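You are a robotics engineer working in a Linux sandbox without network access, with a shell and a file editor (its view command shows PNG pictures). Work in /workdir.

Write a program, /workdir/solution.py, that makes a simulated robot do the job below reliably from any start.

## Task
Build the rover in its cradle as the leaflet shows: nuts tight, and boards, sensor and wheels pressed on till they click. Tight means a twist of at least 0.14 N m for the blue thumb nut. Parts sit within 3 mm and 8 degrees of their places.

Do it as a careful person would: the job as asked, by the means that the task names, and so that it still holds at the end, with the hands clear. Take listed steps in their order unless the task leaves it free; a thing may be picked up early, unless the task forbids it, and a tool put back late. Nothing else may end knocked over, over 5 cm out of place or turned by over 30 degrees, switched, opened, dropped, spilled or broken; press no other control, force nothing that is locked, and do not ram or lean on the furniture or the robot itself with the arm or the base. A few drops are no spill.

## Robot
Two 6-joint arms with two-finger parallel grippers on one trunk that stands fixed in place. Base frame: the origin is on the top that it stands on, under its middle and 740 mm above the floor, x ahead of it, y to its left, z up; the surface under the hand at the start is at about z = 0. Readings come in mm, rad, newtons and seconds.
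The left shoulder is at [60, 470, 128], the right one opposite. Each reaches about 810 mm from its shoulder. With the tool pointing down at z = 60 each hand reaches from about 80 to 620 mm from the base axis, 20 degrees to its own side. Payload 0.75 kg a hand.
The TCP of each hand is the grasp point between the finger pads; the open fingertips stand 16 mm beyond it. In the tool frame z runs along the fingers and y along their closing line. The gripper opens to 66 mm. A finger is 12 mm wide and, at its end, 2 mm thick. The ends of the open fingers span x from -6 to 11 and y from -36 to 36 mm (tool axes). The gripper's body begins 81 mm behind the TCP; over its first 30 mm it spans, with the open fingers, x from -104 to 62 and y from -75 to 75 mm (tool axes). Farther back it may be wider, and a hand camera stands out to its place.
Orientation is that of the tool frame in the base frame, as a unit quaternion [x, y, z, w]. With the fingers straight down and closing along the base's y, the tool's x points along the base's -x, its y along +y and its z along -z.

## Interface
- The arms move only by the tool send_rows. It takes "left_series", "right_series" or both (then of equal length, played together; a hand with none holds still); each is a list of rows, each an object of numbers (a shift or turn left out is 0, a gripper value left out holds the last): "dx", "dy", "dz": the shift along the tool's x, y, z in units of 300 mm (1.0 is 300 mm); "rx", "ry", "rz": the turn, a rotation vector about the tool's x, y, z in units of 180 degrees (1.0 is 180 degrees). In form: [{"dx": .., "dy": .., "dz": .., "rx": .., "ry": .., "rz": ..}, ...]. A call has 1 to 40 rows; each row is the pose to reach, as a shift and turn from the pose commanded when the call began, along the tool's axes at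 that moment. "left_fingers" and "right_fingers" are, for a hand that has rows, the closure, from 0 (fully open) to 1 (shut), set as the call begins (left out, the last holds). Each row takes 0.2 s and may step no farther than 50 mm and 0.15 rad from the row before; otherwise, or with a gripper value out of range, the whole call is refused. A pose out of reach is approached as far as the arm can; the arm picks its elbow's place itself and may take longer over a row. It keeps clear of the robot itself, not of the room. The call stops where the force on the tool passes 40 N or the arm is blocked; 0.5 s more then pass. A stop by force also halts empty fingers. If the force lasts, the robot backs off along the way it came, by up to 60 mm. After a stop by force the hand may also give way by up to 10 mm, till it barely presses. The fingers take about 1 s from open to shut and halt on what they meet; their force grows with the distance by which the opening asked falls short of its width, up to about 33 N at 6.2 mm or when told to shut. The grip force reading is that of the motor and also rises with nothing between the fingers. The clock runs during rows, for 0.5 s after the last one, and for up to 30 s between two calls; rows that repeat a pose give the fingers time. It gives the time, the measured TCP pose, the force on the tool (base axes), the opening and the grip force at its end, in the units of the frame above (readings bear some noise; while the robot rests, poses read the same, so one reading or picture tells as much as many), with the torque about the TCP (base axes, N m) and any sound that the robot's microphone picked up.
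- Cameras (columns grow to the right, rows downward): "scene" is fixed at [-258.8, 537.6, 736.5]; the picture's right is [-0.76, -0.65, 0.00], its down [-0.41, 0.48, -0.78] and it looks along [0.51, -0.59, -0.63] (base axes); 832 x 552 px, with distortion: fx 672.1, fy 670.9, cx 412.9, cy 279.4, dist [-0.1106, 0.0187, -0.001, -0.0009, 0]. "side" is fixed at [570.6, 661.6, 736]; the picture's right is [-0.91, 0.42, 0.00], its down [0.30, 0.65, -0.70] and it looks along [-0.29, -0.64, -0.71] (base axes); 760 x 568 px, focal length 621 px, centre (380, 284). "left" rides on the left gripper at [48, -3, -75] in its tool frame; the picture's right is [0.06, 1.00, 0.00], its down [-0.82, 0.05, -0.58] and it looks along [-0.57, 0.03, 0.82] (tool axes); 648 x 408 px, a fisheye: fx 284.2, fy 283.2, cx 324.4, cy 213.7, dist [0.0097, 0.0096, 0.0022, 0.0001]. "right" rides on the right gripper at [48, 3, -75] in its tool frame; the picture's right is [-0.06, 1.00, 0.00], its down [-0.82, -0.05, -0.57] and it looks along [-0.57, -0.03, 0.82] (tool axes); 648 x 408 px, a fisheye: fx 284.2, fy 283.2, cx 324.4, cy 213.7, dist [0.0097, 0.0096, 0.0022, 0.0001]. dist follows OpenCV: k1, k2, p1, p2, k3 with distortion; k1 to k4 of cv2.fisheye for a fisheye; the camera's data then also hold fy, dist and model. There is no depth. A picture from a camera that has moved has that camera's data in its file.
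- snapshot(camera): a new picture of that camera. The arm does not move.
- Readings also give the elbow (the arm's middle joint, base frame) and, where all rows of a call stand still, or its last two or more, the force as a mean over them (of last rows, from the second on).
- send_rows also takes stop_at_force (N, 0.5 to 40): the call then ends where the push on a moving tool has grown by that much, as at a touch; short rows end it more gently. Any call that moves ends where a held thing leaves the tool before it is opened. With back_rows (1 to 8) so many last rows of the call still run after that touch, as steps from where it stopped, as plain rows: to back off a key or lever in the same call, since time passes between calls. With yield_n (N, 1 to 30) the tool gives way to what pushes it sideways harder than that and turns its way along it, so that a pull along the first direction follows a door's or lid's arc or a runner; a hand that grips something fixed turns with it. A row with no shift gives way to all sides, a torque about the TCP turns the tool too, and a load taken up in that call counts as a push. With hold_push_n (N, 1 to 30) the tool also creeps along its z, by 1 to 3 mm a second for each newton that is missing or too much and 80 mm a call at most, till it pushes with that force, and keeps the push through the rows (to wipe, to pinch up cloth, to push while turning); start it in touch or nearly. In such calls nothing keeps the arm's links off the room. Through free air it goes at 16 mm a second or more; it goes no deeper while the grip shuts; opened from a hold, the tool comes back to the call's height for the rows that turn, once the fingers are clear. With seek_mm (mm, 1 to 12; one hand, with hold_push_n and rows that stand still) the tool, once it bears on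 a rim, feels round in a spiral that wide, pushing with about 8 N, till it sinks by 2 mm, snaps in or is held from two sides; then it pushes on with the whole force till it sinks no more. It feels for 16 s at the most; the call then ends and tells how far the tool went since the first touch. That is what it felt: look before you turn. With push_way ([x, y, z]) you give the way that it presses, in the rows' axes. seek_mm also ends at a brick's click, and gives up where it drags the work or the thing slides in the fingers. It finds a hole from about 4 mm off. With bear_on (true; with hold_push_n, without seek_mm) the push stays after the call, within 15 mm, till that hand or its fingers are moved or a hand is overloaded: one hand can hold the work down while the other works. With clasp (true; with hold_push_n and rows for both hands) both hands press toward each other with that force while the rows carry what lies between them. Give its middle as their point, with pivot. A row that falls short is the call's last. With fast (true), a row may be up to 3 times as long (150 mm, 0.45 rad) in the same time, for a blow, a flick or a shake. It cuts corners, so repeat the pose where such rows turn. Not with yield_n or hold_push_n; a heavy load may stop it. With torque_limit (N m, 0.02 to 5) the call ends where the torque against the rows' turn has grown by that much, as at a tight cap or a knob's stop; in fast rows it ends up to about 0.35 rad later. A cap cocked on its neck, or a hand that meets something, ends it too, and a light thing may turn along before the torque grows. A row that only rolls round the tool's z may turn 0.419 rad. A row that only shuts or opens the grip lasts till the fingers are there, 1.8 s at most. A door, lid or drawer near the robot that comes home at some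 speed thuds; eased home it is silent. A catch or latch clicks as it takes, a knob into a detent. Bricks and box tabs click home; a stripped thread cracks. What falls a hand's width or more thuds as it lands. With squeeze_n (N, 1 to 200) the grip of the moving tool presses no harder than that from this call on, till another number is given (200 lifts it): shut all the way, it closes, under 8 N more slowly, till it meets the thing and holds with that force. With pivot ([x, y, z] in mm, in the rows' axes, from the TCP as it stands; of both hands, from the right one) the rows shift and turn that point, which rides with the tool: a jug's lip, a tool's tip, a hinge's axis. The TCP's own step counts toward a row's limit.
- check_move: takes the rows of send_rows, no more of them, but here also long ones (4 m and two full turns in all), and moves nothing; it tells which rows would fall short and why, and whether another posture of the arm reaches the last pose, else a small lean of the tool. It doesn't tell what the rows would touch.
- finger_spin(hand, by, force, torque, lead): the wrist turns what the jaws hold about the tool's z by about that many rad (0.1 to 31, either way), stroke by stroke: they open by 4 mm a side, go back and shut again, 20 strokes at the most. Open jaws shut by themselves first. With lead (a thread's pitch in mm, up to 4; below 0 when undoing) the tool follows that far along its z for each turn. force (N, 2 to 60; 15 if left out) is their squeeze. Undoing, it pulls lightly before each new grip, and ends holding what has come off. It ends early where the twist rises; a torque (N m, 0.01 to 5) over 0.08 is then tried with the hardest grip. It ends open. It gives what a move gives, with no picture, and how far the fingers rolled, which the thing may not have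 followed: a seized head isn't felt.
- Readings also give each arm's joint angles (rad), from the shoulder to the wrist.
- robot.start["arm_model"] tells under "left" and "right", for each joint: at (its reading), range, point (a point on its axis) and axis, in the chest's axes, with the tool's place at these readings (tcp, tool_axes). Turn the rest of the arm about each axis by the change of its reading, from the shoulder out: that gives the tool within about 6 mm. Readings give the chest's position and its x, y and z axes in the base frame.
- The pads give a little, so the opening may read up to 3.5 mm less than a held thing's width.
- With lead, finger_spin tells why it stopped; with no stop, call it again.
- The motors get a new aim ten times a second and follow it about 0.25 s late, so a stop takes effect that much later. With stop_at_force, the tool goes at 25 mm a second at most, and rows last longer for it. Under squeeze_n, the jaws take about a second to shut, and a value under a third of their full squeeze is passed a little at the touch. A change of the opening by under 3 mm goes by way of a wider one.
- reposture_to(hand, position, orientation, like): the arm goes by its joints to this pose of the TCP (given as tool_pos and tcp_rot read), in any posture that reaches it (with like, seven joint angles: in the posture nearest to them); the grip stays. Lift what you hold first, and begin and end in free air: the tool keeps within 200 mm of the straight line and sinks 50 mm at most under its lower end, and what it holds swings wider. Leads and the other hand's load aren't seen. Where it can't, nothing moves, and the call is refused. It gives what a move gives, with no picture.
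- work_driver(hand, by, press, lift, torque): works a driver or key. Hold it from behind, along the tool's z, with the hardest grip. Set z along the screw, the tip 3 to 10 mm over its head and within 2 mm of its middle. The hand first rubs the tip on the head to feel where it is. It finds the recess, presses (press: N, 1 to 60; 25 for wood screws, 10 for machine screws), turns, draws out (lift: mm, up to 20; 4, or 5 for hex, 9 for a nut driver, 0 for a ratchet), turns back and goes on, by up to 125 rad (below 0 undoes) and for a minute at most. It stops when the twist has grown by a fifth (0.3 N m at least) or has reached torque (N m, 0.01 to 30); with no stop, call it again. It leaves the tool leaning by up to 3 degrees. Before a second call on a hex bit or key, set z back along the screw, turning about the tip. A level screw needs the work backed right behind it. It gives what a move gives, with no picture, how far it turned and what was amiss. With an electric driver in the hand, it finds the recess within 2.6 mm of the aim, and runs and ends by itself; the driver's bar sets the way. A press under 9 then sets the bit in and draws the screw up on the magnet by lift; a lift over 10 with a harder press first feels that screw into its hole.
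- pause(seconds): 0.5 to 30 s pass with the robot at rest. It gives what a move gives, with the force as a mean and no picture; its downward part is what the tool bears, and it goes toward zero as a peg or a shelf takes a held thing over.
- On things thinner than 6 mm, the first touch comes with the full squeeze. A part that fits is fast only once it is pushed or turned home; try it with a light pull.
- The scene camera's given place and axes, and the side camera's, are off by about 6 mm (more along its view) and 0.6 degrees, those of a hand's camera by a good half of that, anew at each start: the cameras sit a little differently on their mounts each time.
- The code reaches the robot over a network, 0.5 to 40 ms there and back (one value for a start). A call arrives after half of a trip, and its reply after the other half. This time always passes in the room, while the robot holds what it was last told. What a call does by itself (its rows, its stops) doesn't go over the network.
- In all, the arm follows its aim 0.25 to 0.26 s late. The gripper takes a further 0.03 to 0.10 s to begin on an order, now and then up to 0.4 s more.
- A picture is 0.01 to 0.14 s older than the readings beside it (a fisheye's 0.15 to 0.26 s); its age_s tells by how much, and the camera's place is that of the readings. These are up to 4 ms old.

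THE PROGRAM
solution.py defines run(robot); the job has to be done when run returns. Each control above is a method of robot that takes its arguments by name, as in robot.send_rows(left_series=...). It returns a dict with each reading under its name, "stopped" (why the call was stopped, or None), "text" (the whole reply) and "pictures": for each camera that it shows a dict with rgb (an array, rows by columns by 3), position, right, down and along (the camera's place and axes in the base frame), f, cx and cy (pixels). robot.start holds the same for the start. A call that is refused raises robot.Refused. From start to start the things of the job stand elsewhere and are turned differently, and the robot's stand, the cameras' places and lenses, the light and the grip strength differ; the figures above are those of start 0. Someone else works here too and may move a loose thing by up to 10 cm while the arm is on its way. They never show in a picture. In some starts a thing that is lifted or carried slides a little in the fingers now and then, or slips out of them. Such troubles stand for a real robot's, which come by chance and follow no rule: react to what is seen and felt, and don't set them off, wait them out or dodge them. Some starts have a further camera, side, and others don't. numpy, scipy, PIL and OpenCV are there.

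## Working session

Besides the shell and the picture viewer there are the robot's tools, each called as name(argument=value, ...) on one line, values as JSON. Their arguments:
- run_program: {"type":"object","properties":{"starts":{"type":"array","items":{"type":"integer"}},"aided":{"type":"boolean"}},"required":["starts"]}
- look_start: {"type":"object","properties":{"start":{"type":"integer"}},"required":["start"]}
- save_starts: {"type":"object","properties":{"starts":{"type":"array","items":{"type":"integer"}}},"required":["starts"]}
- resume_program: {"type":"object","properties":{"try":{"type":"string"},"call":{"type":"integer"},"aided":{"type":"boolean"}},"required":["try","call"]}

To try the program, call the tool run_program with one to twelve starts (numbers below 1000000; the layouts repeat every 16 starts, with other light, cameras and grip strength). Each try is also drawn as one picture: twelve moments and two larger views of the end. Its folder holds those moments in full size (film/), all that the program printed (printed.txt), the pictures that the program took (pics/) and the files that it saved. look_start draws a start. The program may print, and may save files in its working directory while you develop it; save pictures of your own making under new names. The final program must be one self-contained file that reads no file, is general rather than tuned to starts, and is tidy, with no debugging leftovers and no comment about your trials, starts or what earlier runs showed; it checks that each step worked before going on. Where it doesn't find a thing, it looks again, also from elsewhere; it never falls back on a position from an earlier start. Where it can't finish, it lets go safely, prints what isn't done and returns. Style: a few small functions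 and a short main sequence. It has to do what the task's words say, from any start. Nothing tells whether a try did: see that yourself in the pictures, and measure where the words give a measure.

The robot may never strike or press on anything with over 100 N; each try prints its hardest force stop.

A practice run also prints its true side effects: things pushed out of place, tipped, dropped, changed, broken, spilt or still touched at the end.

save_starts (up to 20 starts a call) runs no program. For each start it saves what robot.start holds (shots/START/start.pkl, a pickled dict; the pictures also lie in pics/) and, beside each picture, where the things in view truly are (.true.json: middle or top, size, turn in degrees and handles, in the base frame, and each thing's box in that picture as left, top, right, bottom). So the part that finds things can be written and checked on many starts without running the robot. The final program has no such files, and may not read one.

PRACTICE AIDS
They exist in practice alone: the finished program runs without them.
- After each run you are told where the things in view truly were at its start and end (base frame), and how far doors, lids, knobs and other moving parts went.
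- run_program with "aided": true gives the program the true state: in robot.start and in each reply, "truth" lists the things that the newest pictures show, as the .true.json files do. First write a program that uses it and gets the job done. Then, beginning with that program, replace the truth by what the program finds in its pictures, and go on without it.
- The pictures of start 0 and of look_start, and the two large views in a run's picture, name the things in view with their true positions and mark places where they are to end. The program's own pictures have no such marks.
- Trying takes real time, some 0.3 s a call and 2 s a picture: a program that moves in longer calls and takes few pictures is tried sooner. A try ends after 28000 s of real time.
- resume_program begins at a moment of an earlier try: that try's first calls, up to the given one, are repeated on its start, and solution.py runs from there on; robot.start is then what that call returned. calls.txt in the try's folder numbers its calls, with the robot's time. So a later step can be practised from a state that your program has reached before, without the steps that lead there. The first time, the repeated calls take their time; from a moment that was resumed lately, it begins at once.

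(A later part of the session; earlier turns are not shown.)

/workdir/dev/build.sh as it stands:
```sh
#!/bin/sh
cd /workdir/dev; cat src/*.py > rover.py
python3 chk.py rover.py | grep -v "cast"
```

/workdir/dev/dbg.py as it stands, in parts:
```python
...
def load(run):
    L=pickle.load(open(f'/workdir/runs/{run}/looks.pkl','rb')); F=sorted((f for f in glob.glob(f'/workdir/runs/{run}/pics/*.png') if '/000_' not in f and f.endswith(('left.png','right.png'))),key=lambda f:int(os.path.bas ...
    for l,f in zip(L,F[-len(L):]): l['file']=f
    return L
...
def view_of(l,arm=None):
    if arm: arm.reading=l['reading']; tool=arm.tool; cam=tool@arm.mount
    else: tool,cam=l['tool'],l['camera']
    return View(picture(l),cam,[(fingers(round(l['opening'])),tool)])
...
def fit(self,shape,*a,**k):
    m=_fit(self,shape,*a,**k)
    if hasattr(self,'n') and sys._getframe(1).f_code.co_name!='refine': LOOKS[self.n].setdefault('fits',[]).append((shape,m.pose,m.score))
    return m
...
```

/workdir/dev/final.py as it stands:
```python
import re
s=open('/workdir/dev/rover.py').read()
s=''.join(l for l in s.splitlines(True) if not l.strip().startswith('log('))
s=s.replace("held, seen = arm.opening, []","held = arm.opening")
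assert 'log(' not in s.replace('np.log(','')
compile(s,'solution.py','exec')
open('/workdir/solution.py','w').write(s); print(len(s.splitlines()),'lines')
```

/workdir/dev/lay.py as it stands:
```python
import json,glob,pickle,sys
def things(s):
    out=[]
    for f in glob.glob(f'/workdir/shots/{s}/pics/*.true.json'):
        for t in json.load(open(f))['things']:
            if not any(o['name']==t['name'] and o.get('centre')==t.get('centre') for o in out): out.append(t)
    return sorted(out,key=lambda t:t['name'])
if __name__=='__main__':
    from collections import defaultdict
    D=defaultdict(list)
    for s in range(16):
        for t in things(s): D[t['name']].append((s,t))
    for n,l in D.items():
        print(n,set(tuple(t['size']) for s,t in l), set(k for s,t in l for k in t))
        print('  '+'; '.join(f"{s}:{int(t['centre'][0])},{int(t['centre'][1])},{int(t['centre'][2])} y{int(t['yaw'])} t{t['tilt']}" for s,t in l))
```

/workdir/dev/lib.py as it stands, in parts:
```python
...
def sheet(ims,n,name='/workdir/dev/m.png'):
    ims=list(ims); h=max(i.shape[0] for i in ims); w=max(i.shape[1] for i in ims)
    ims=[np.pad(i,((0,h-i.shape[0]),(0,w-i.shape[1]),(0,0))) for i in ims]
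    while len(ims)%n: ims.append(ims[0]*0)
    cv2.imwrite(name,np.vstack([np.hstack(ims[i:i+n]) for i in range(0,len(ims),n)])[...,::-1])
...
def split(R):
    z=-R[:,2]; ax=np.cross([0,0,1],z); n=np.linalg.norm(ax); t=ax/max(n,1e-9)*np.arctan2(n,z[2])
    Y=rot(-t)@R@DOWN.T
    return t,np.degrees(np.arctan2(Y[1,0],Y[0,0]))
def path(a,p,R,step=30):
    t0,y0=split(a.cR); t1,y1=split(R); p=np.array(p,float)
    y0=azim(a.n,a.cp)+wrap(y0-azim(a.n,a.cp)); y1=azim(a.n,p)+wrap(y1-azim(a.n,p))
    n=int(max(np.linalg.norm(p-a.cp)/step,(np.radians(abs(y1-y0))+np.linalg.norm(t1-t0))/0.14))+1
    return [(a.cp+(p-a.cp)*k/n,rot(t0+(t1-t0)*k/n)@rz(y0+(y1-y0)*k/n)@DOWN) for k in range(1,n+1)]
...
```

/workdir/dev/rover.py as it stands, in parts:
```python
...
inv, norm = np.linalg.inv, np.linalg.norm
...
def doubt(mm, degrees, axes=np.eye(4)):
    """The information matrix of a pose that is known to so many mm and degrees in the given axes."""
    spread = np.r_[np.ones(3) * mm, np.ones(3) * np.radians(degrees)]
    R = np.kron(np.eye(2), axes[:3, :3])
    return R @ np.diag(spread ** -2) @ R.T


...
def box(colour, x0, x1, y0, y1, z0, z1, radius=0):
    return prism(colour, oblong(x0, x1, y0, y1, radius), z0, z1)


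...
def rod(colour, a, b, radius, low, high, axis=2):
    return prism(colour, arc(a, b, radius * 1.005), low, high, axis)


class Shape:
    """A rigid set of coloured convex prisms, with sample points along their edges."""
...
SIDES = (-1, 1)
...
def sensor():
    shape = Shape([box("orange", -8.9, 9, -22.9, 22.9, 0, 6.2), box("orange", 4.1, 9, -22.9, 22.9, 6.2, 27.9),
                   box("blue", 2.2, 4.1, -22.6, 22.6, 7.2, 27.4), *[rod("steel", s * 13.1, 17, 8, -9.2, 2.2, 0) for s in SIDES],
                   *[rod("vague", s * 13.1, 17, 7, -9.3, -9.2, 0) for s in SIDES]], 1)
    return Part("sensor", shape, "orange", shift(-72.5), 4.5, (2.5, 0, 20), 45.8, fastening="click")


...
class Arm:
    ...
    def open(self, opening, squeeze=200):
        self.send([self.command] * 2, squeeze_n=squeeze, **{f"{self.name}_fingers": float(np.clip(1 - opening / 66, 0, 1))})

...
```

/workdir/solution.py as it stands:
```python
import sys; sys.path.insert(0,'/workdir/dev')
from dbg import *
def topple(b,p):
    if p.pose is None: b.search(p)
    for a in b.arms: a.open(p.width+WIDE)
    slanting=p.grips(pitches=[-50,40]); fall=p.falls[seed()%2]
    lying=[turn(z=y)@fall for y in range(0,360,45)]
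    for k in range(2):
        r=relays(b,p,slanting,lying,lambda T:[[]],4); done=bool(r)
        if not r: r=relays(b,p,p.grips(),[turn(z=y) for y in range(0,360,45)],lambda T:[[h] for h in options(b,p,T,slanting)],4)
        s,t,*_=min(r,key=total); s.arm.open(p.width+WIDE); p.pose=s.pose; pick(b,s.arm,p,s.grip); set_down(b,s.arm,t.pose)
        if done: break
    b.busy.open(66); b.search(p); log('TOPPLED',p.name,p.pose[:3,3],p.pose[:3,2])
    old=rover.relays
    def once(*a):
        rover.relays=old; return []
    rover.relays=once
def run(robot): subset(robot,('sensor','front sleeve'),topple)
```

View /workdir/dev/m.png

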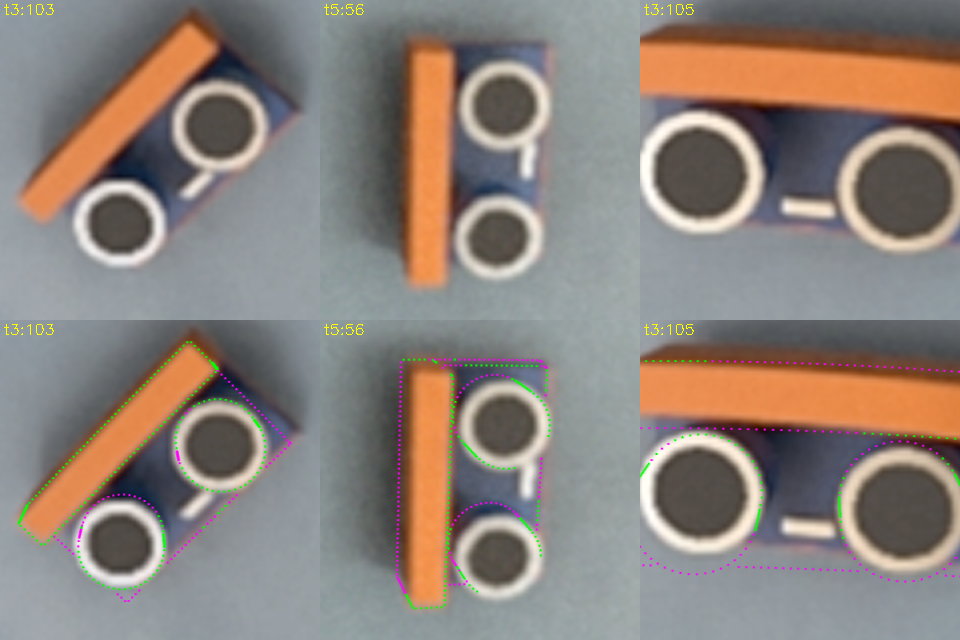

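```bash
cd /workdir/dev; cat > t19.py <<'E'
from dbg import *
import collections
def model(c,r,R=8):
    return Shape([box("orange", -8.9, 9, -22.9, 22.9, 0, 6.2), box("orange", 4.1, 9, -22.9, 22.9, 6.2, 27.9),
                   box("blue", 2.2, 4.1, -22.6, 22.6, 7.2, 27.4), *[rod("steel", s * 13.1, 17, R, -9.2, 2.2, 0) for s in SIDES],
                   *[rod(c, s * 13.1, 17, r, -9.3, -9.2, 0) for s in SIDES]], 1)
M=[model('vague',7),model('black',6.2),model('black',5.9,7.9),model('hole',6.2)]; n=len(sensor().shape.points); R=collections.defaultdict(list)
for d in sorted(glob.glob('/workdir/runs/07[256]_start*')):
    run=d.split('/')[-1]; L=load(run); k=0
    for i,l in enumerate(L):
        f=[x for x in l.get('fits',[]) if len(x[0].points)==n and x[2]>.35]
        if not f or k>14: continue
        k+=1; T=max(f,key=lambda x:x[2])[1]; v=view_of(l); near=norm(T[:3,3]-v.eye)<170
        others=[(s,U) for s,U,_ in l['fits'] if len(s.points)!=n][-1:]
        kind=('up' if T[2,2]>.7 else 'eyesup' if T[2,0]<0 else 'eyesdown','near' if near else 'far','front' if (v.eye-T[:3,3])@T[:3,0]<0 else 'back')
        R[kind].append([v.fit(m,T,doubt(3,3),others,8).score for m in M])
for k,r in sorted(R.items()): r=np.array(r); print(k,len(r),r.mean(0),r.min(0))
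E
time python3 t19.py
```

```text
('eyesdown', 'far', 'back') 20 [0.88 0.88 0.88 0.88] [0.55 0.55 0.55 0.55]
('eyesdown', 'near', 'back') 19 [0.86 0.86 0.87 0.86] [0.62 0.62 0.62 0.62]
('eyesup', 'far', 'front') 17 [0.71 0.71 0.71 0.71] [0.57 0.56 0.57 0.56]
('eyesup', 'near', 'front') 14 [0.7  0.69 0.66 0.69] [0.48 0.48 0.49 0.48]
('up', 'far', 'back') 10 [0.71 0.71 0.71 0.71] [0.37 0.37 0.38 0.37]
('up', 'far', 'front') 10 [0.81 0.8  0.78 0.8 ] [0.71 0.7  0.68 0.7 ]
('up', 'near', 'back') 46 [0.66 0.66 0.66 0.66] [0.47 0.47 0.47 0.47]
('up', 'near', 'front') 73 [0.8  0.73 0.67 0.73] [0.68 0.6  0.53 0.6 ]
real	0m15.501s
user	0m14.836s
sys	0m0.425s
```

```bash
cd /workdir; dev/build.sh; python3 dev/final.py; cp solution.py dev/final_b.py; cp -r dev/src dev/src_077; sed -n 1,32p solution.py; grep -n -i -E "open\(['\"]|pickle|truth|debug|/workdir|TODO" solution.py; awk 'length>130' solution.py; python3 -m pyflakes solution.py 2>&1 | head
```

```text
1405 lines
"""Builds the rover of the leaflet. Lengths are in mm, poses are 4 x 4 matrices."""
from contextlib import suppress
from dataclasses import dataclass
from functools import cached_property, lru_cache
from itertools import chain, combinations, islice, product, takewhile

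import cv2
import numpy as np
from scipy.optimize import least_squares
from scipy.spatial.transform import Rotation

inv, norm = np.linalg.inv, np.linalg.norm
Z = np.array([0., 0, 1])


class Setback(Exception):
    """A step did not work out."""


# ---------------------------------------------------------------- poses

def pose(position=(0, 0, 0), rotvec=(0, 0, 0)):
    T = np.eye(4)
    T[:3, :3] = cv2.Rodrigues(np.array(rotvec, float))[0]
    T[:3, 3] = position
    return T


def shift(x=0, y=0, z=0):
    return pose((x, y, z))
python3.13: No module named pyflakes
```

run_program(starts=[124,125,126,127,128,129,130,131,132,133,138,139])

```text
start 124: the program ran to its end; ended at 1655 s after 952 calls; force stops 0; side effects: none; picture: runs/077_start124/film.png
truly, at the start (base frame, mm): gear motor middle [266.0, 121.0, 11.0], turned 138.0 degrees; spacer sleeve middle [173.0, 217.0, 11.0], turned -7.0 degrees; gear motor middle [153.0, -145.0, 11.0], turned -6.0 degrees; spacer sleeve middle [203.0, 203.0, 11.0], turned 80.0 degrees; battery pack middle [128.0, 33.0, 9.0], turned 10.0 degrees; rover deck middle [464.0, 383.0, 13.0], turned 158.0 degrees; rover wheel middle [390.0, 185.0, 27.0], turned 0.0 degrees; blue thumb nut middle [431.0, -100.0, 7.0], turned 158.0 degrees; rover wheel middle [390.0, -205.0, 27.0], turned 0.0 degrees; blue thumb nut middle [423.0, 123.0, 7.0], turned 117.0 degrees; rover controller board middle [365.0, -316.0, 5.0], turned 117.0 degrees; motor shield middle [503.0, -397.0, 10.0], turned -66.0 degrees; distance sensor middle [502.0, -62.0, 14.0], turned -83.0 degrees; rover chassis middle [339.0, -10.0, 45.0], turned -90.0 degrees; rover leaflet middle [656.0, 27.0, 133.0], turned -89.0 degrees
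truly, at the end (base frame, mm): gear motor middle [377.0, 39.0, 45.0], turned 91.0 degrees; spacer sleeve middle [408.0, -11.0, 45.0], turned 23.0 degrees; gear motor middle [376.0, -60.0, 45.0], turned 89.0 degrees; spacer sleeve middle [292.0, -10.0, 45.0], turned -41.0 degrees; battery pack middle [350.0, -11.0, 43.0], turned 90.0 degrees; rover deck middle [350.0, -11.0, 63.0], turned -91.0 degrees; rover wheel middle [398.0, 57.0, 45.0], turned 2.0 degrees; blue thumb nut middle [292.0, -10.0, 68.0], turned -34.0 degrees; rover wheel middle [398.0, -79.0, 45.0], turned 1.0 degrees; blue thumb nut middle [408.0, -11.0, 68.0], turned -26.0 degrees; rover controller board middle [351.0, -11.0, 71.0], turned -90.0 degrees; motor shield middle [350.0, -11.0, 80.0], turned -90.0 degrees; distance sensor middle [266.0, -10.0, 48.0], turned -90.0 degrees
The rover is built.

start 125: the program ran to its end; ended at 1718 s after 1004 calls; force stops 0; side effects: none; picture: runs/077_start125/film.png
truly, at the start (base frame, mm): gear motor middle [138.0, 112.0, 11.0], turned -153.0 degrees; spacer sleeve middle [154.0, 49.0, 11.0], turned -27.0 degrees; gear motor middle [186.0, -186.0, 11.0], turned -19.0 degrees; spacer sleeve middle [200.0, -65.0, 11.0], turned -80.0 degrees; battery pack middle [418.0, 106.0, 9.0], turned -116.0 degrees; rover deck middle [475.0, 341.0, 15.0], turned -13.0 degrees; rover wheel middle [390.0, 185.0, 27.0], turned 0.0 degrees; blue thumb nut middle [310.0, -212.0, 7.0], turned 39.0 degrees; rover wheel middle [390.0, -205.0, 27.0], turned 0.0 degrees; blue thumb nut middle [260.0, 98.0, 7.0], turned 89.0 degrees; rover controller board middle [268.0, -338.0, 5.0], turned -77.0 degrees; motor shield middle [63.0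, -245.0, 10.0], turned -76.0 degrees; distance sensor middle [443.0, -282.0, 14.0], turned 159.0 degrees; rover chassis middle [339.0, -10.0, 45.0], turned -90.0 degrees; rover leaflet middle [627.0, -71.0, 133.0], turned -95.0 degrees
truly, at the end (base frame, mm): gear motor middle [376.0, 39.0, 45.0], turned 91.0 degrees; spacer sleeve middle [408.0, -10.0, 45.0], turned -16.0 degrees; gear motor middle [377.0, -60.0, 45.0], turned 89.0 degrees; spacer sleeve middle [292.0, -11.0, 45.0], turned -161.0 degrees; battery pack middle [349.0, -10.0, 43.0], turned 90.0 degrees; rover deck middle [349.0, -10.0, 63.0], turned -90.0 degrees; rover wheel middle [398.0, 58.0, 45.0], turned 2.0 degrees; blue thumb nut middle [408.0, -10.0, 68.0], turned 88.0 degrees; rover wheel middle [398.0, -78.0, 45.0], turned 1.0 degrees; blue thumb nut middle [292.0, -10.0, 68.0], turned 85.0 degrees; rover controller board middle [350.0, -10.0, 71.0], turned -89.0 degrees; motor shield middle [349.0, -10.0, 80.0], turned -89.0 degrees; distance sensor middle [266.0, -10.0, 48.0], turned -90.0 degrees
The rear sleeve: it is not where it was.
The rover is built.

start 126: the program ran to its end; ended at 1684 s after 1002 calls; force stops 0; side effects: none; picture: runs/077_start126/film.png
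truly, at the start (base frame, mm): gear motor middle [281.0, 181.0, 11.0], turned 169.0 degrees; spacer sleeve middle [474.0, 92.0, 11.0], turned -45.0 degrees; gear motor middle [265.0, -167.0, 11.0], turned -26.0 degrees; spacer sleeve middle [454.0, -148.0, 11.0], turned 49.0 degrees; battery pack middle [390.0, 132.0, 9.0], turned -101.0 degrees; rover deck middle [285.0, 306.0, 7.0], turned 18.0 degrees; rover wheel middle [390.0, 185.0, 27.0], turned 0.0 degrees; blue thumb nut middle [322.0, -257.0, 7.0], turned 114.0 degrees; rover wheel middle [390.0, -205.0, 27.0], turned 0.0 degrees; blue thumb nut middle [157.0, -28.0, 7.0], turned 164.0 degrees; rover controller board middle [296.0, -379.0, 5.0], turned 141.0 degrees; motor shield middle [149.0, -301.0, 10.0], turned -23.0 degrees; distance sensor middle [477.0, -95.0, 14.0], turned 46.0 degrees; rover chassis middle [339.0, -10.0, 45.0], turned -90.0 degrees; rover leaflet middle [647.0, -15.0, 133.0], turned -95.0 degrees
truly, at the end (base frame, mm): gear motor middle [376.0, 40.0, 45.0], turned 91.0 degrees; gear motor middle [377.0, -59.0, 45.0], turned 89.0 degrees; spacer sleeve middle [291.0, -10.0, 45.0], turned -71.0 degrees; battery pack middle [349.0, -10.0, 43.0], turned 90.0 degrees; rover deck middle [350.0, -10.0, 63.0], turned -90.0 degrees; rover wheel middle [398.0, 59.0, 45.0], turned 3.0 degrees; blue thumb nut middle [291.0, -10.0, 68.0], turned -166.0 degrees; rover wheel middle [398.0, -78.0, 45.0], turned 1.0 degrees; blue thumb nut middle [407.0, -10.0, 68.0], turned 99.0 degrees; rover controller board middle [350.0, -10.0, 71.0], turned -90.0 degrees; motor shield middle [350.0, -10.0, 80.0], turned -90.0 degrees; distance sensor middle [265.0, -10.0, 48.0], turned -90.0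 degrees
The sensor: it is not where it was.
The rover is built.

start 127: the program ran to its end; ended at 1692 s after 1062 calls; force stops 0; side effects: none; picture: runs/077_start127/film.png
truly, at the start (base frame, mm): gear motor middle [106.0, 37.0, 11.0], turned -154.0 degrees; spacer sleeve middle [243.0, 72.0, 11.0], turned 37.0 degrees; gear motor middle [156.0, -156.0, 11.0], turned 9.0 degrees; spacer sleeve middle [342.0, 46.0, 11.0], turned -82.0 degrees; battery pack middle [453.0, -17.0, 9.0], turned 153.0 degrees; rover deck middle [246.0, 236.0, 14.0], turned 104.0 degrees; rover wheel middle [340.0, 135.0, 27.0], turned 0.0 degrees; blue thumb nut middle [155.0, -348.0, 7.0], turned 139.0 degrees; rover wheel middle [340.0, -255.0, 27.0], turned 0.0 degrees; blue thumb nut middle [499.0, -343.0, 7.0], turned 169.0 degrees; rover controller board middle [243.0, -277.0, 5.0], turned -139.0 degrees; motor shield middle [309.0, -461.0, 10.0], turned 179.0 degrees; distance sensor middle [413.0, -297.0, 14.0], turned 121.0 degrees; rover chassis middle [289.0, -60.0, 45.0], turned -90.0 degrees; rover leaflet middle [615.0, 34.0, 133.0], turned -91.0 degrees
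truly, at the end (base frame, mm): gear motor middle [326.0, -10.0, 45.0], turned 92.0 degrees; spacer sleeve middle [358.0, -60.0, 45.0], turned 4.0 degrees; gear motor middle [327.0, -109.0, 45.0], turned 90.0 degrees; spacer sleeve middle [242.0, -60.0, 45.0], turned 22.0 degrees; battery pack middle [300.0, -59.0, 43.0], turned 90.0 degrees; rover deck middle [299.0, -60.0, 63.0], turned -90.0 degrees; rover wheel middle [347.0, 9.0, 45.0], turned 3.0 degrees; blue thumb nut middle [358.0, -59.0, 68.0], turned -7.0 degrees; rover wheel middle [348.0, -127.0, 45.0], turned 2.0 degrees; blue thumb nut middle [242.0, -60.0, 68.0], turned 131.0 degrees; rover controller board middle [300.0, -60.0, 71.0], turned -90.0 degrees; motor shield middle [299.0, -60.0, 80.0], turned -90.0 degrees; distance sensor middle [216.0, -60.0, 48.0], turned -90.0 degrees; rover chassis middle [288.0, -59.0, 45.0], turned -90.0 degrees
The rover is built.

start 128: the program ran to its end; ended at 1650 s after 968 calls; force stops 0; side effects: none; picture: runs/077_start128/film.png
truly, at the start (base frame, mm): gear motor middle [257.0, 181.0, 11.0], turned 155.0 degrees; spacer sleeve middle [252.0, 122.0, 11.0], turned -116.0 degrees; gear motor middle [246.0, -209.0, 11.0], turned -27.0 degrees; spacer sleeve middle [195.0, 13.0, 11.0], turned 32.0 degrees; battery pack middle [138.0, 156.0, 9.0], turned 18.0 degrees; rover deck middle [489.0, 297.0, 12.0], turned -171.0 degrees; rover wheel middle [390.0, 135.0, 27.0], turned 0.0 degrees; blue thumb nut middle [430.0, -403.0, 7.0], turned -14.0 degrees; rover wheel middle [390.0, -255.0, 27.0], turned 0.0 degrees; blue thumb nut middle [512.0, -75.0, 7.0], turned -144.0 degrees; rover controller board middle [472.0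, -173.0, 5.0], turned -146.0 degrees; motor shield middle [493.0, -333.0, 10.0], turned 145.0 degrees; distance sensor middle [418.0, 40.0, 14.0], turned -140.0 degrees; rover chassis middle [339.0, -60.0, 45.0], turned -90.0 degrees; rover leaflet middle [649.0, -95.0, 133.0], turned -90.0 degrees
truly, at the end (base frame, mm): gear motor middle [376.0, -10.0, 45.0], turned 91.0 degrees; spacer sleeve middle [408.0, -59.0, 45.0], turned -175.0 degrees; gear motor middle [378.0, -109.0, 45.0], turned 90.0 degrees; spacer sleeve middle [292.0, -60.0, 45.0], turned -118.0 degrees; battery pack middle [350.0, -60.0, 43.0], turned -89.0 degrees; rover deck middle [350.0, -60.0, 63.0], turned -89.0 degrees; rover wheel middle [398.0, 9.0, 45.0], turned 3.0 degrees; blue thumb nut middle [292.0, -60.0, 68.0], turned 145.0 degrees; rover wheel middle [400.0, -127.0, 45.0], turned 2.0 degrees; blue thumb nut middle [408.0, -59.0, 68.0], turned -138.0 degrees; rover controller board middle [351.0, -60.0, 71.0], turned -89.0 degrees; motor shield middle [350.0, -60.0, 80.0], turned -89.0 degrees; distance sensor middle [266.0, -61.0, 48.0], turned -89.0 degrees; rover chassis middle [338.0, -60.0, 45.0], turned -89.0 degrees
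The rover is built.

start 129: the program ran to its end; ended at 1704 s after 1001 calls; force stops 0; side effects: none; picture: runs/077_start129/film.png
truly, at the start (base frame, mm): gear motor middle [172.0, 85.0, 11.0], turned -145.0 degrees; spacer sleeve middle [196.0, -79.0, 11.0], turned -45.0 degrees; gear motor middle [157.0, -192.0, 11.0], turned 9.0 degrees; spacer sleeve middle [483.0, 79.0, 11.0], turned -44.0 degrees; battery pack middle [91.0, 8.0, 9.0], turned 155.0 degrees; rover deck middle [382.0, 359.0, 10.0], turned -126.0 degrees; rover wheel middle [390.0, 185.0, 27.0], turned 0.0 degrees; blue thumb nut middle [580.0, -146.0, 7.0], turned -177.0 degrees; rover wheel middle [390.0, -205.0, 27.0], turned 0.0 degrees; blue thumb nut middle [416.0, 89.0, 7.0], turned -123.0 degrees; rover controller board middle [183.0, -296.0, 5.0], turned 17.0 degrees; motor shield middle [400.0, -117.0, 10.0], turned -163.0 degrees; distance sensor middle [459.0, 165.0, 14.0], turned 106.0 degrees; rover chassis middle [339.0, -10.0, 45.0], turned -90.0 degrees; rover leaflet middle [656.0, 113.0, 133.0], turned -90.0 degrees
truly, at the end (base frame, mm): gear motor middle [377.0, 39.0, 45.0], turned 91.0 degrees; spacer sleeve middle [292.0, -9.0, 45.0], turned -16.0 degrees; gear motor middle [376.0, -60.0, 45.0], turned 88.0 degrees; spacer sleeve middle [407.0, -10.0, 45.0], turned -31.0 degrees; battery pack middle [349.0, -11.0, 43.0], turned -90.0 degrees; rover deck middle [349.0, -10.0, 63.0], turned -90.0 degrees; rover wheel middle [398.0, 58.0, 45.0], turned 3.0 degrees; blue thumb nut middle [408.0, -10.0, 68.0], turned 177.0 degrees; rover wheel middle [397.0, -79.0, 45.0], turned 1.0 degrees; blue thumb nut middle [292.0, -10.0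, 68.0], turned -161.0 degrees; rover controller board middle [350.0, -10.0, 71.0], turned -90.0 degrees; motor shield middle [349.0, -10.0, 80.0], turned -90.0 degrees; distance sensor middle [266.0, -9.0, 48.0], turned -90.0 degrees
The rover is built.

start 130: the program ran to its end; ended at 1578 s after 929 calls; force stops 0; side effects: none; picture: runs/077_start130/film.png
truly, at the start (base frame, mm): gear motor middle [227.0, 213.0, 11.0], turned 166.0 degrees; spacer sleeve middle [190.0, -80.0, 11.0], turned 69.0 degrees; gear motor middle [97.0, -38.0, 11.0], turned 24.0 degrees; spacer sleeve middle [57.0, 114.0, 11.0], turned 89.0 degrees; battery pack middle [232.0, 344.0, 9.0], turned 87.0 degrees; rover deck middle [427.0, 375.0, 15.0], turned -12.0 degrees; rover wheel middle [340.0, 235.0, 27.0], turned 0.0 degrees; blue thumb nut middle [124.0, -257.0, 7.0], turned 73.0 degrees; rover wheel middle [340.0, -155.0, 27.0], turned 0.0 degrees; blue thumb nut middle [416.0, -154.0, 7.0], turned 26.0 degrees; rover controller board middle [180.0, -169.0, 5.0], turned 160.0 degrees; motor shield middle [373.0, -301.0, 10.0], turned 95.0 degrees; distance sensor middle [400.0, -63.0, 14.0], turned -59.0 degrees; rover chassis middle [288.0, 40.0, 45.0], turned -90.0 degrees; rover leaflet middle [606.0, 46.0, 133.0], turned -89.0 degrees
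truly, at the end (base frame, mm): gear motor middle [327.0, 90.0, 45.0], turned 91.0 degrees; spacer sleeve middle [241.0, 41.0, 45.0], turned 29.0 degrees; gear motor middle [326.0, -9.0, 45.0], turned 88.0 degrees; spacer sleeve middle [357.0, 39.0, 45.0], turned 29.0 degrees; battery pack middle [300.0, 40.0, 43.0], turned 90.0 degrees; rover deck middle [299.0, 40.0, 63.0], turned -90.0 degrees; rover wheel middle [348.0, 108.0, 45.0], turned 3.0 degrees; blue thumb nut middle [358.0, 40.0, 68.0], turned 36.0 degrees; rover wheel middle [348.0, -28.0, 45.0], turned 1.0 degrees; blue thumb nut middle [242.0, 40.0, 68.0], turned 169.0 degrees; rover controller board middle [300.0, 40.0, 71.0], turned -90.0 degrees; motor shield middle [299.0, 40.0, 80.0], turned -90.0 degrees; distance sensor middle [216.0, 41.0, 48.0], turned -90.0 degrees; rover chassis middle [288.0, 40.0, 45.0], turned -90.0 degrees
The right motor: it is not where it was.
The rover is built.

start 131: the program ran to its end; ended at 1633 s after 967 calls; force stops 0; side effects: none; picture: runs/077_start131/film.png
truly, at the start (base frame, mm): gear motor middle [235.0, 207.0, 11.0], turned -150.0 degrees; spacer sleeve middle [113.0, -226.0, 11.0], turned -28.0 degrees; gear motor middle [87.0, -98.0, 11.0], turned 32.0 degrees; spacer sleeve middle [302.0, -129.0, 11.0], turned -116.0 degrees; battery pack middle [397.0, 116.0, 9.0], turned -107.0 degrees; rover deck middle [400.0, 319.0, 19.0], turned -81.0 degrees; rover wheel middle [340.0, 185.0, 27.0], turned 0.0 degrees; blue thumb nut middle [26.0, -352.0, 7.0], turned 151.0 degrees; rover wheel middle [340.0, -205.0, 27.0], turned 0.0 degrees; blue thumb nut middle [184.0, -248.0, 7.0], turned -61.0 degrees; rover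 controller board middle [180.0, -145.0, 5.0], turned -158.0 degrees; motor shield middle [280.0, -371.0, 10.0], turned -132.0 degrees; distance sensor middle [379.0, -301.0, 14.0], turned 35.0 degrees; rover chassis middle [289.0, -10.0, 45.0], turned -90.0 degrees; rover leaflet middle [602.0, 6.0, 133.0], turned -91.0 degrees
truly, at the end (base frame, mm): gear motor middle [327.0, 39.0, 45.0], turned 91.0 degrees; spacer sleeve middle [358.0, -10.0, 45.0], turned -11.0 degrees; gear motor middle [326.0, -60.0, 45.0], turned 89.0 degrees; spacer sleeve middle [242.0, -10.0, 45.0], turned -42.0 degrees; battery pack middle [300.0, -10.0, 43.0], turned -90.0 degrees; rover deck middle [300.0, -10.0, 63.0], turned -91.0 degrees; rover wheel middle [348.0, 58.0, 45.0], turned 3.0 degrees; blue thumb nut middle [358.0, -10.0, 68.0], turned -142.0 degrees; rover wheel middle [347.0, -78.0, 45.0], turned 1.0 degrees; blue thumb nut middle [242.0, -10.0, 68.0], turned -96.0 degrees; rover controller board middle [301.0, -10.0, 71.0], turned -91.0 degrees; motor shield middle [300.0, -10.0, 80.0], turned -91.0 degrees; distance sensor middle [216.0, -10.0, 48.0], turned -91.0 degrees
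The right motor: it is not where it was.
The rover is built.

start 132: the program ran to its end; ended at 1708 s after 1015 calls; force stops 0; side effects: none; picture: runs/077_start132/film.png
truly, at the start (base frame, mm): gear motor middle [170.0, 30.0, 11.0], turned -163.0 degrees; spacer sleeve middle [191.0, -75.0, 11.0], turned 169.0 degrees; gear motor middle [232.0, -190.0, 11.0], turned 28.0 degrees; spacer sleeve middle [326.0, 154.0, 11.0], turned 31.0 degrees; battery pack middle [453.0, 70.0, 9.0], turned 26.0 degrees; rover deck middle [466.0, 271.0, 17.0], turned -136.0 degrees; rover wheel middle [390.0, 135.0, 27.0], turned 0.0 degrees; blue thumb nut middle [106.0, -15.0, 7.0], turned -172.0 degrees; rover wheel middle [390.0, -255.0, 27.0], turned 0.0 degrees; blue thumb nut middle [171.0, -24.0, 7.0], turned -83.0 degrees; rover controller board middle [68.0, -92.0, 5.0], turned 79.0 degrees; motor shield middle [324.0, -431.0, 10.0], turned -11.0 degrees; distance sensor middle [401.0, -185.0, 14.0], turned -144.0 degrees; rover chassis middle [339.0, -60.0, 45.0], turned -90.0 degrees; rover leaflet middle [615.0, -139.0, 133.0], turned -91.0 degrees
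truly, at the end (base frame, mm): gear motor middle [376.0, -10.0, 45.0], turned 92.0 degrees; spacer sleeve middle [292.0, -60.0, 45.0], turned 114.0 degrees; gear motor middle [377.0, -109.0, 45.0], turned 89.0 degrees; spacer sleeve middle [408.0, -59.0, 45.0], turned -16.0 degrees; battery pack middle [350.0, -60.0, 43.0], turned 91.0 degrees; rover deck middle [349.0, -60.0, 63.0], turned -89.0 degrees; rover wheel middle [397.0, 9.0, 45.0], turned 4.0 degrees; blue thumb nut middle [408.0, -59.0, 68.0], turned -20.0 degrees; rover wheel middle [399.0, -127.0, 45.0], turned 2.0 degrees; blue thumb nut middle [292.0, -60.0, 68.0], turned -155.0 degrees; rover controller board middle [350.0, -60.0, 71.0], turned -89.0 degrees; motor shield middle [349.0, -60.0, 80.0], turned -90.0 degrees; distance sensor middle [266.0, -60.0, 48.0], turned -90.0 degrees; rover chassis middle [338.0, -60.0, 45.0], turned -89.0 degrees; rover leaflet middle [615.0, -139.0, 133.0], turned -91.0 degrees
The left motor: it is not where it was.
The left motor: it is not where it was.
The rover is built.

start 133: the program ran to its end; ended at 1654 s after 977 calls; force stops 0; side effects: none; picture: runs/077_start133/film.png
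truly, at the start (base frame, mm): gear motor middle [170.0, 76.0, 11.0], turned 165.0 degrees; spacer sleeve middle [94.0, -123.0, 11.0], turned 23.0 degrees; gear motor middle [245.0, -281.0, 11.0], turned -32.0 degrees; spacer sleeve middle [310.0, 114.0, 11.0], turned -32.0 degrees; battery pack middle [454.0, 54.0, 9.0], turned -179.0 degrees; rover deck middle [403.0, 287.0, 16.0], turned 66.0 degrees; rover wheel middle [390.0, 135.0, 27.0], turned 0.0 degrees; blue thumb nut middle [482.0, -211.0, 7.0], turned -50.0 degrees; rover wheel middle [390.0, -255.0, 27.0], turned 0.0 degrees; blue thumb nut middle [438.0, -149.0, 7.0], turned -79.0 degrees; rover controller board middle [243.0, -433.0, 5.0], turned 45.0 degrees; motor shield middle [274.0, -193.0, 10.0], turned -87.0 degrees; distance sensor middle [378.0, -405.0, 14.0], turned 28.0 degrees; rover chassis middle [339.0, -60.0, 45.0], turned -90.0 degrees; rover leaflet middle [657.0, 73.0, 133.0], turned -90.0 degrees
truly, at the end (base frame, mm): gear motor middle [376.0, -10.0, 45.0], turned 93.0 degrees; spacer sleeve middle [292.0, -60.0, 45.0], turned -24.0 degrees; gear motor middle [377.0, -109.0, 45.0], turned 90.0 degrees; spacer sleeve middle [407.0, -59.0, 45.0], turned -31.0 degrees; battery pack middle [350.0, -60.0, 43.0], turned -89.0 degrees; rover deck middle [350.0, -60.0, 63.0], turned -89.0 degrees; rover wheel middle [397.0, 9.0, 45.0], turned 3.0 degrees; blue thumb nut middle [408.0, -59.0, 68.0], turned 25.0 degrees; rover wheel middle [399.0, -127.0, 45.0], turned 2.0 degrees; blue thumb nut middle [292.0, -60.0, 68.0], turned 95.0 degrees; rover controller board middle [351.0, -60.0, 71.0], turned -89.0 degrees; motor shield middle [350.0, -60.0, 80.0], turned -89.0 degrees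; distance sensor middle [266.0, -61.0, 48.0], turned -89.0 degrees; rover chassis middle [338.0, -60.0, 45.0], turned -89.0 degrees
The rover is built.

start 138: the program ran to its end; ended at 1702 s after 980 calls; force stops 0; side effects: none; picture: runs/077_start138/film.png
truly, at the start (base frame, mm): gear motor middle [154.0, 191.0, 11.0], turned -172.0 degrees; spacer sleeve middle [324.0, -43.0, 11.0], turned 175.0 degrees; gear motor middle [29.0, -201.0, 11.0], turned -10.0 degrees; spacer sleeve middle [39.0, 239.0, 11.0], turned 104.0 degrees; battery pack middle [-12.0, 108.0, 9.0], turned 17.0 degrees; rover deck middle [271.0, 341.0, 15.0], turned -27.0 degrees; rover wheel middle [240.0, 185.0, 27.0], turned 0.0 degrees; blue thumb nut middle [328.0, 140.0, 7.0], turned -57.0 degrees; rover wheel middle [240.0, -205.0, 27.0], turned 0.0 degrees; blue thumb nut middle [201.0, 136.0, 7.0], turned 162.0 degrees; rover controller board middle [15.0, -321.0, 5.0], turned -23.0 degrees; motor shield middle [145.0, -290.0, 10.0], turned -81.0 degrees; distance sensor middle [312.0, -332.0, 14.0], turned -127.0 degrees; rover chassis middle [189.0, -10.0, 45.0], turned -90.0 degrees; rover leaflet middle [478.0, 35.0, 133.0], turned -86.0 degrees
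truly, at the end (base frame, mm): gear motor middle [226.0, 39.0, 45.0], turned 91.0 degrees; spacer sleeve middle [142.0, -10.0, 45.0], turned 147.0 degrees; gear motor middle [227.0, -60.0, 45.0], turned 89.0 degrees; spacer sleeve middle [257.0, -11.0, 45.0], turned -168.0 degrees; battery pack middle [200.0, -10.0, 43.0], turned 90.0 degrees; rover deck middle [200.0, -11.0, 63.0], turned -90.0 degrees; rover wheel middle [248.0, 58.0, 45.0], turned 3.0 degrees; blue thumb nut middle [257.0, -10.0, 68.0], turned 98.0 degrees; rover wheel middle [248.0, -78.0, 45.0], turned 1.0 degrees; blue thumb nut middle [141.0, -10.0, 68.0], turned 29.0 degrees; rover controller board middle [200.0, -11.0, 71.0], turned -90.0 degrees; motor shield middle [200.0, -11.0, 80.0], turned -90.0 degrees; distance sensor middle [115.0, -10.0, 48.0], turned -89.0 degrees
The right motor: it is not where it was.
The deck: the left arm was stopped.
The rover is built.

start 139: the program ran to its end; ended at 1660 s after 968 calls; force stops 0; side effects: none; picture: runs/077_start139/film.png
truly, at the start (base frame, mm): gear motor middle [77.0, 247.0, 11.0], turned 166.0 degrees; spacer sleeve middle [20.0, 170.0, 11.0], turned 71.0 degrees; gear motor middle [49.0, -83.0, 11.0], turned -6.0 degrees; spacer sleeve middle [348.0, 171.0, 11.0], turned 27.0 degrees; battery pack middle [31.0, 310.0, 9.0], turned 79.0 degrees; rover deck middle [222.0, 399.0, 15.0], turned 150.0 degrees; rover wheel middle [240.0, 235.0, 27.0], turned 0.0 degrees; blue thumb nut middle [259.0, 137.0, 7.0], turned 112.0 degrees; rover wheel middle [240.0, -155.0, 27.0], turned 0.0 degrees; blue thumb nut middle [269.0, -204.0, 7.0], turned 11.0 degrees; rover controller board middle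 [-53.0, -254.0, 5.0], turned 28.0 degrees; motor shield middle [283.0, -335.0, 10.0], turned 32.0 degrees; distance sensor middle [297.0, -78.0, 14.0], turned -129.0 degrees; rover leaflet middle [495.0, -11.0, 133.0], turned -91.0 degrees; rover chassis middle [188.0, 40.0, 45.0], turned -90.0 degrees
truly, at the end (base frame, mm): gear motor middle [227.0, 89.0, 45.0], turned 90.0 degrees; gear motor middle [227.0, -10.0, 45.0], turned 89.0 degrees; spacer sleeve middle [141.0, 40.0, 45.0], turned 86.0 degrees; battery pack middle [199.0, 40.0, 43.0], turned -90.0 degrees; rover deck middle [199.0, 39.0, 63.0], turned -90.0 degrees; rover wheel middle [249.0, 107.0, 45.0], turned 2.0 degrees; blue thumb nut middle [258.0, 39.0, 68.0], turned -9.0 degrees; rover wheel middle [248.0, -29.0, 45.0], turned 1.0 degrees; blue thumb nut middle [142.0, 40.0, 68.0], turned -98.0 degrees; rover controller board middle [200.0, 39.0, 71.0], turned -90.0 degrees; motor shield middle [199.0, 39.0, 80.0], turned -90.0 degrees; distance sensor middle [116.0, 40.0, 48.0], turned -90.0 degrees; rover chassis middle [188.0, 40.0, 45.0], turned -90.0 degrees
The rear sleeve: it is not where it was.
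The rover is built.
```

```bash
cd /workdir; ls runs/077_start138; head -3 runs/077_start138/calls.txt | cut -c1-250; grep -i -c -E "snap|pop|thud|stopped" runs/077_start*/calls.txt; grep -i -E "thud|stopped|left the tool" runs/077_start*/calls.txt | cut -c1-260
```

```text
calls.txt
film
film.png
pics
printed.txt
solution.py
1 0.8 s reposture_to
2 4.8 s send_rows
3 4.8 s snapshot
runs/077_start124/calls.txt:206
runs/077_start125/calls.txt:217
runs/077_start126/calls.txt:216
runs/077_start127/calls.txt:220
runs/077_start128/calls.txt:213
runs/077_start129/calls.txt:217
runs/077_start130/calls.txt:187
runs/077_start131/calls.txt:207
runs/077_start132/calls.txt:214
runs/077_start133/calls.txt:208
runs/077_start138/calls.txt:214
runs/077_start139/calls.txt:210
```

View /workdir/runs/077_start138/film.png

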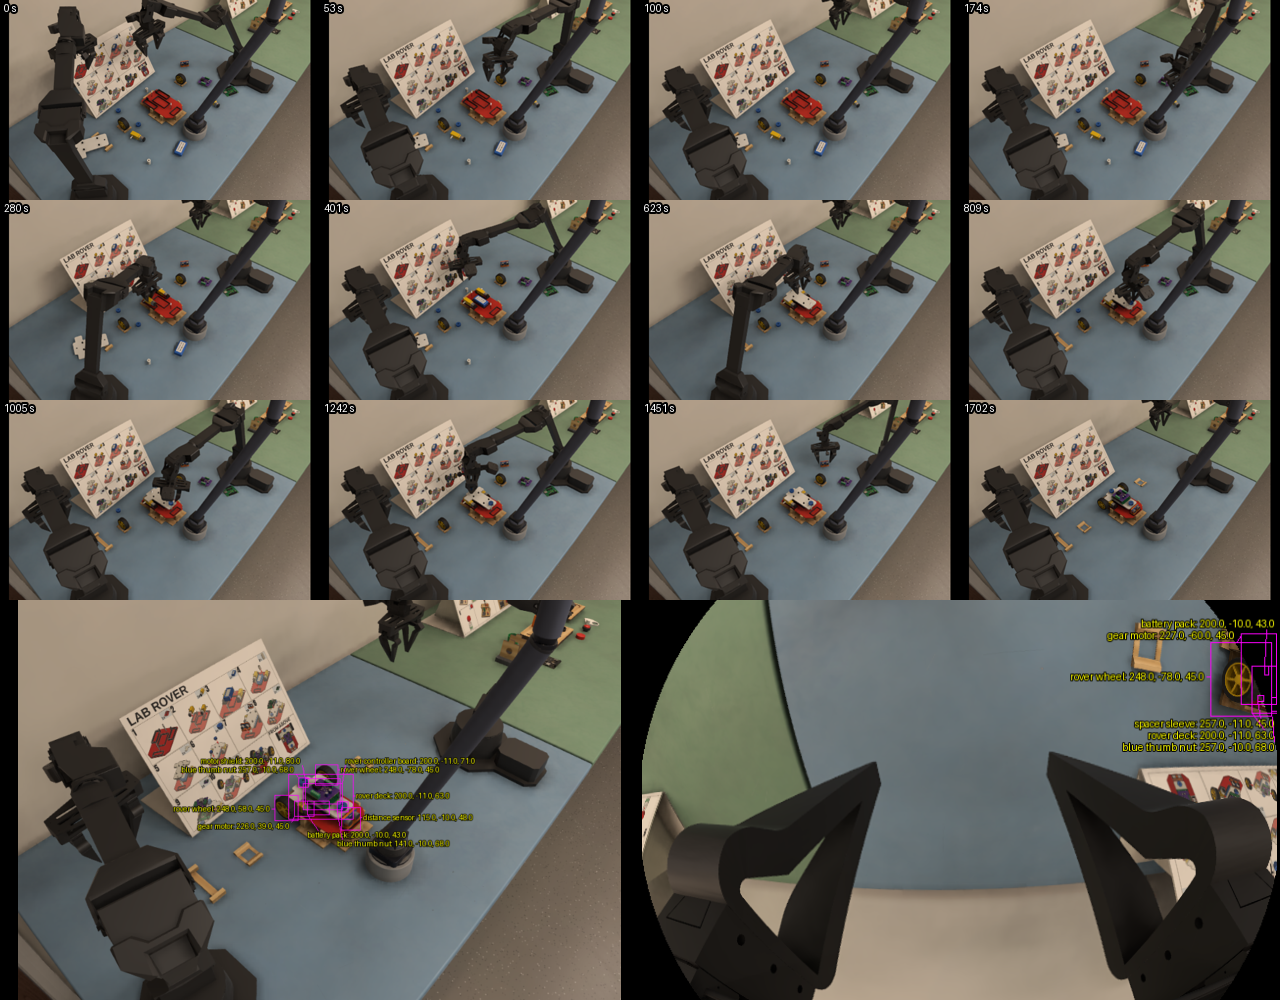

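```bash
cd /workdir/dev; grep -n reposture ../runs/077_start138/calls.txt ../runs/077_start132/calls.txt; ls ../runs/077_start138/pics | head -8; python3 - <<'E'
from dbg import *
ims=[]
for run,which,span in (('077_start138',-1,range(-2,4)),('077_start132',-2,range(-1,5))):
    calls=[l.split() for l in open(f'/workdir/runs/{run}/calls.txt')]
    k=[i for i,c in enumerate(calls) if c[3]=='reposture_to'][which]; n=sum(c[3]=='snapshot' for c in calls[:k])
    F=sorted((f for f in glob.glob(f'/workdir/runs/{run}/pics/*.png') if '/000_' not in f),key=lambda f:int(os.path.basename(f).split('_')[0]))
    for j in span:
        im=np.ascontiguousarray(cv2.resize(cv2.imread(F[n+j])[...,::-1],None,fx=.6,fy=.6)); cv2.putText(im,f'{run[-3:]}:{n+j}',(3,14),0,.5,(255,255,0)); ims.append(im)
sheet(ims,3)
E
```

```text
../runs/077_start138/calls.txt:1:1 0.8 s reposture_to
../runs/077_start138/calls.txt:4:4 5.7 s reposture_to
../runs/077_start138/calls.txt:82:82 178.9 s reposture_to
../runs/077_start138/calls.txt:278:278 544.2 s reposture_to
../runs/077_start138/calls.txt:977:977 1694.9 s reposture_to
../runs/077_start132/calls.txt:1:1 0.8 s reposture_to
../runs/077_start132/calls.txt:4:4 5.6 s reposture_to
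../runs/077_start132/calls.txt:99:99 206.9 s reposture_to
../runs/077_start132/calls.txt:113:113 235.0 s reposture_to
../runs/077_start132/calls.txt:1012:1012 1700.6 s reposture_to
000_left.json
000_left.png
000_right.json
000_right.png
000_scene.json
000_scene.png
000_side.json
000_side.pngTraceback (most recent call last):
  File "<stdin>", line 8, in <module>
IndexError: list index out of range
```

View /workdir/dev/m.png

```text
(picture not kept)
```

```bash
cd /workdir/dev; cat > t20.py <<'E'
from dbg import *
def around(items,n=3):
    ims=[]
    for run,k,span in items:
        calls=[l.split() for l in open(f'/workdir/runs/{run}/calls.txt')]; m=sum(c[3]=='snapshot' for c in calls[:k])
        F=sorted((f for f in glob.glob(f'/workdir/runs/{run}/pics/*.png') if '/000_' not in f),key=lambda f:int(os.path.basename(f).split('_')[0]))
        for j in span:
            im=np.ascontiguousarray(cv2.resize(cv2.imread(F[m+j])[...,::-1],None,fx=.6,fy=.6)); cv2.putText(im,f'{run[-3:]}:{m+j}',(3,14),0,.5,(255,255,0)); ims.append(im)
    sheet(ims,n)
E
python3 -c "
from t20 import *
around([('077_start138',278,range(-2,4)),('077_start132',99,range(-1,5))])"
```

```text
(no output)
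```

View /workdir/dev/m.png

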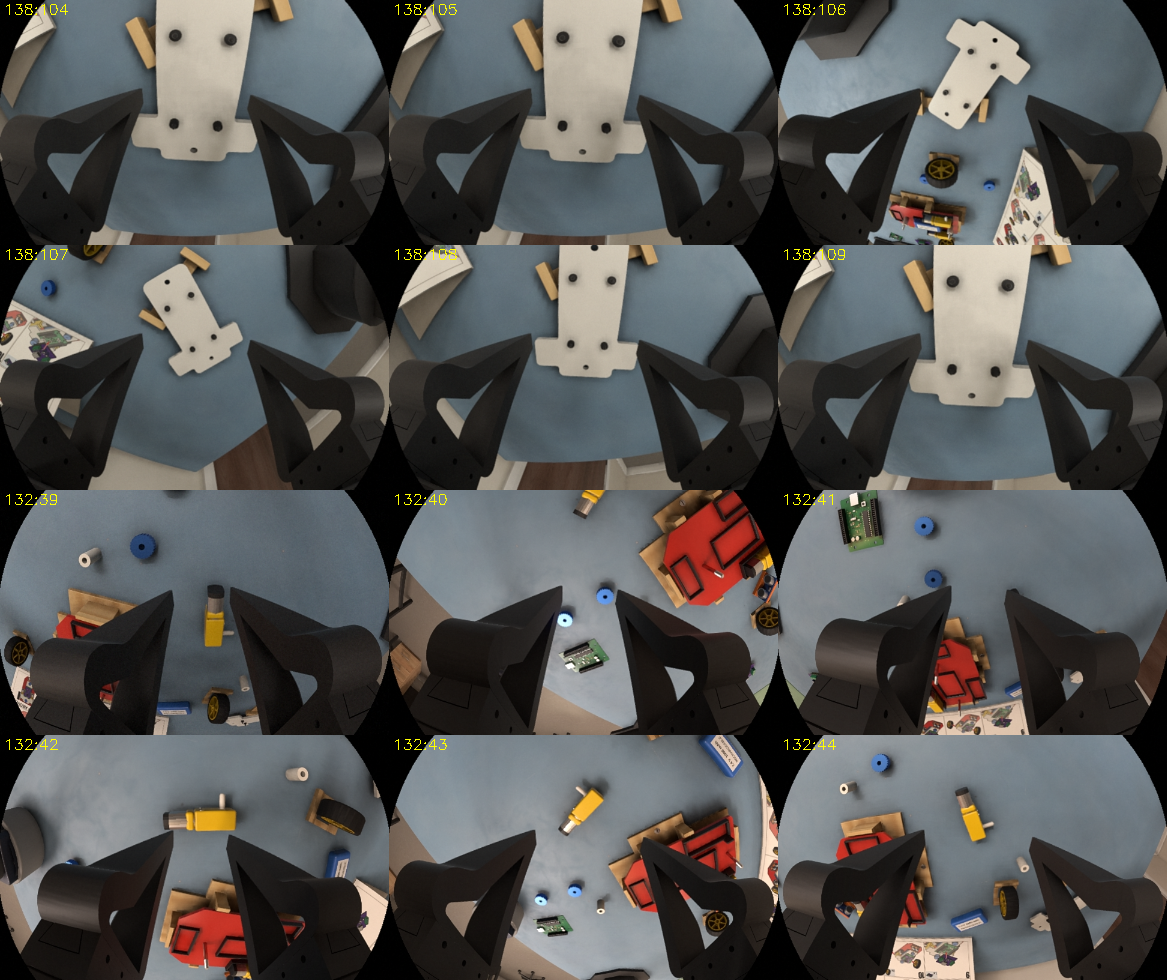

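```bash
cd /workdir; cmp solution.py dev/final_b.py && echo same; sed -n 270,280p runs/077_start138/calls.txt
```

```text
same
270 529.9 s snapshot
271 533.6 s send_rows
272 533.6 s snapshot
273 537.0 s send_rows
274 537.0 s snapshot
275 539.4 s send_rows
276 540.8 s send_rows
277 543.4 s send_rows
278 544.2 s reposture_to
279 545.7 s send_rows
280 547.8 s send_rows
```

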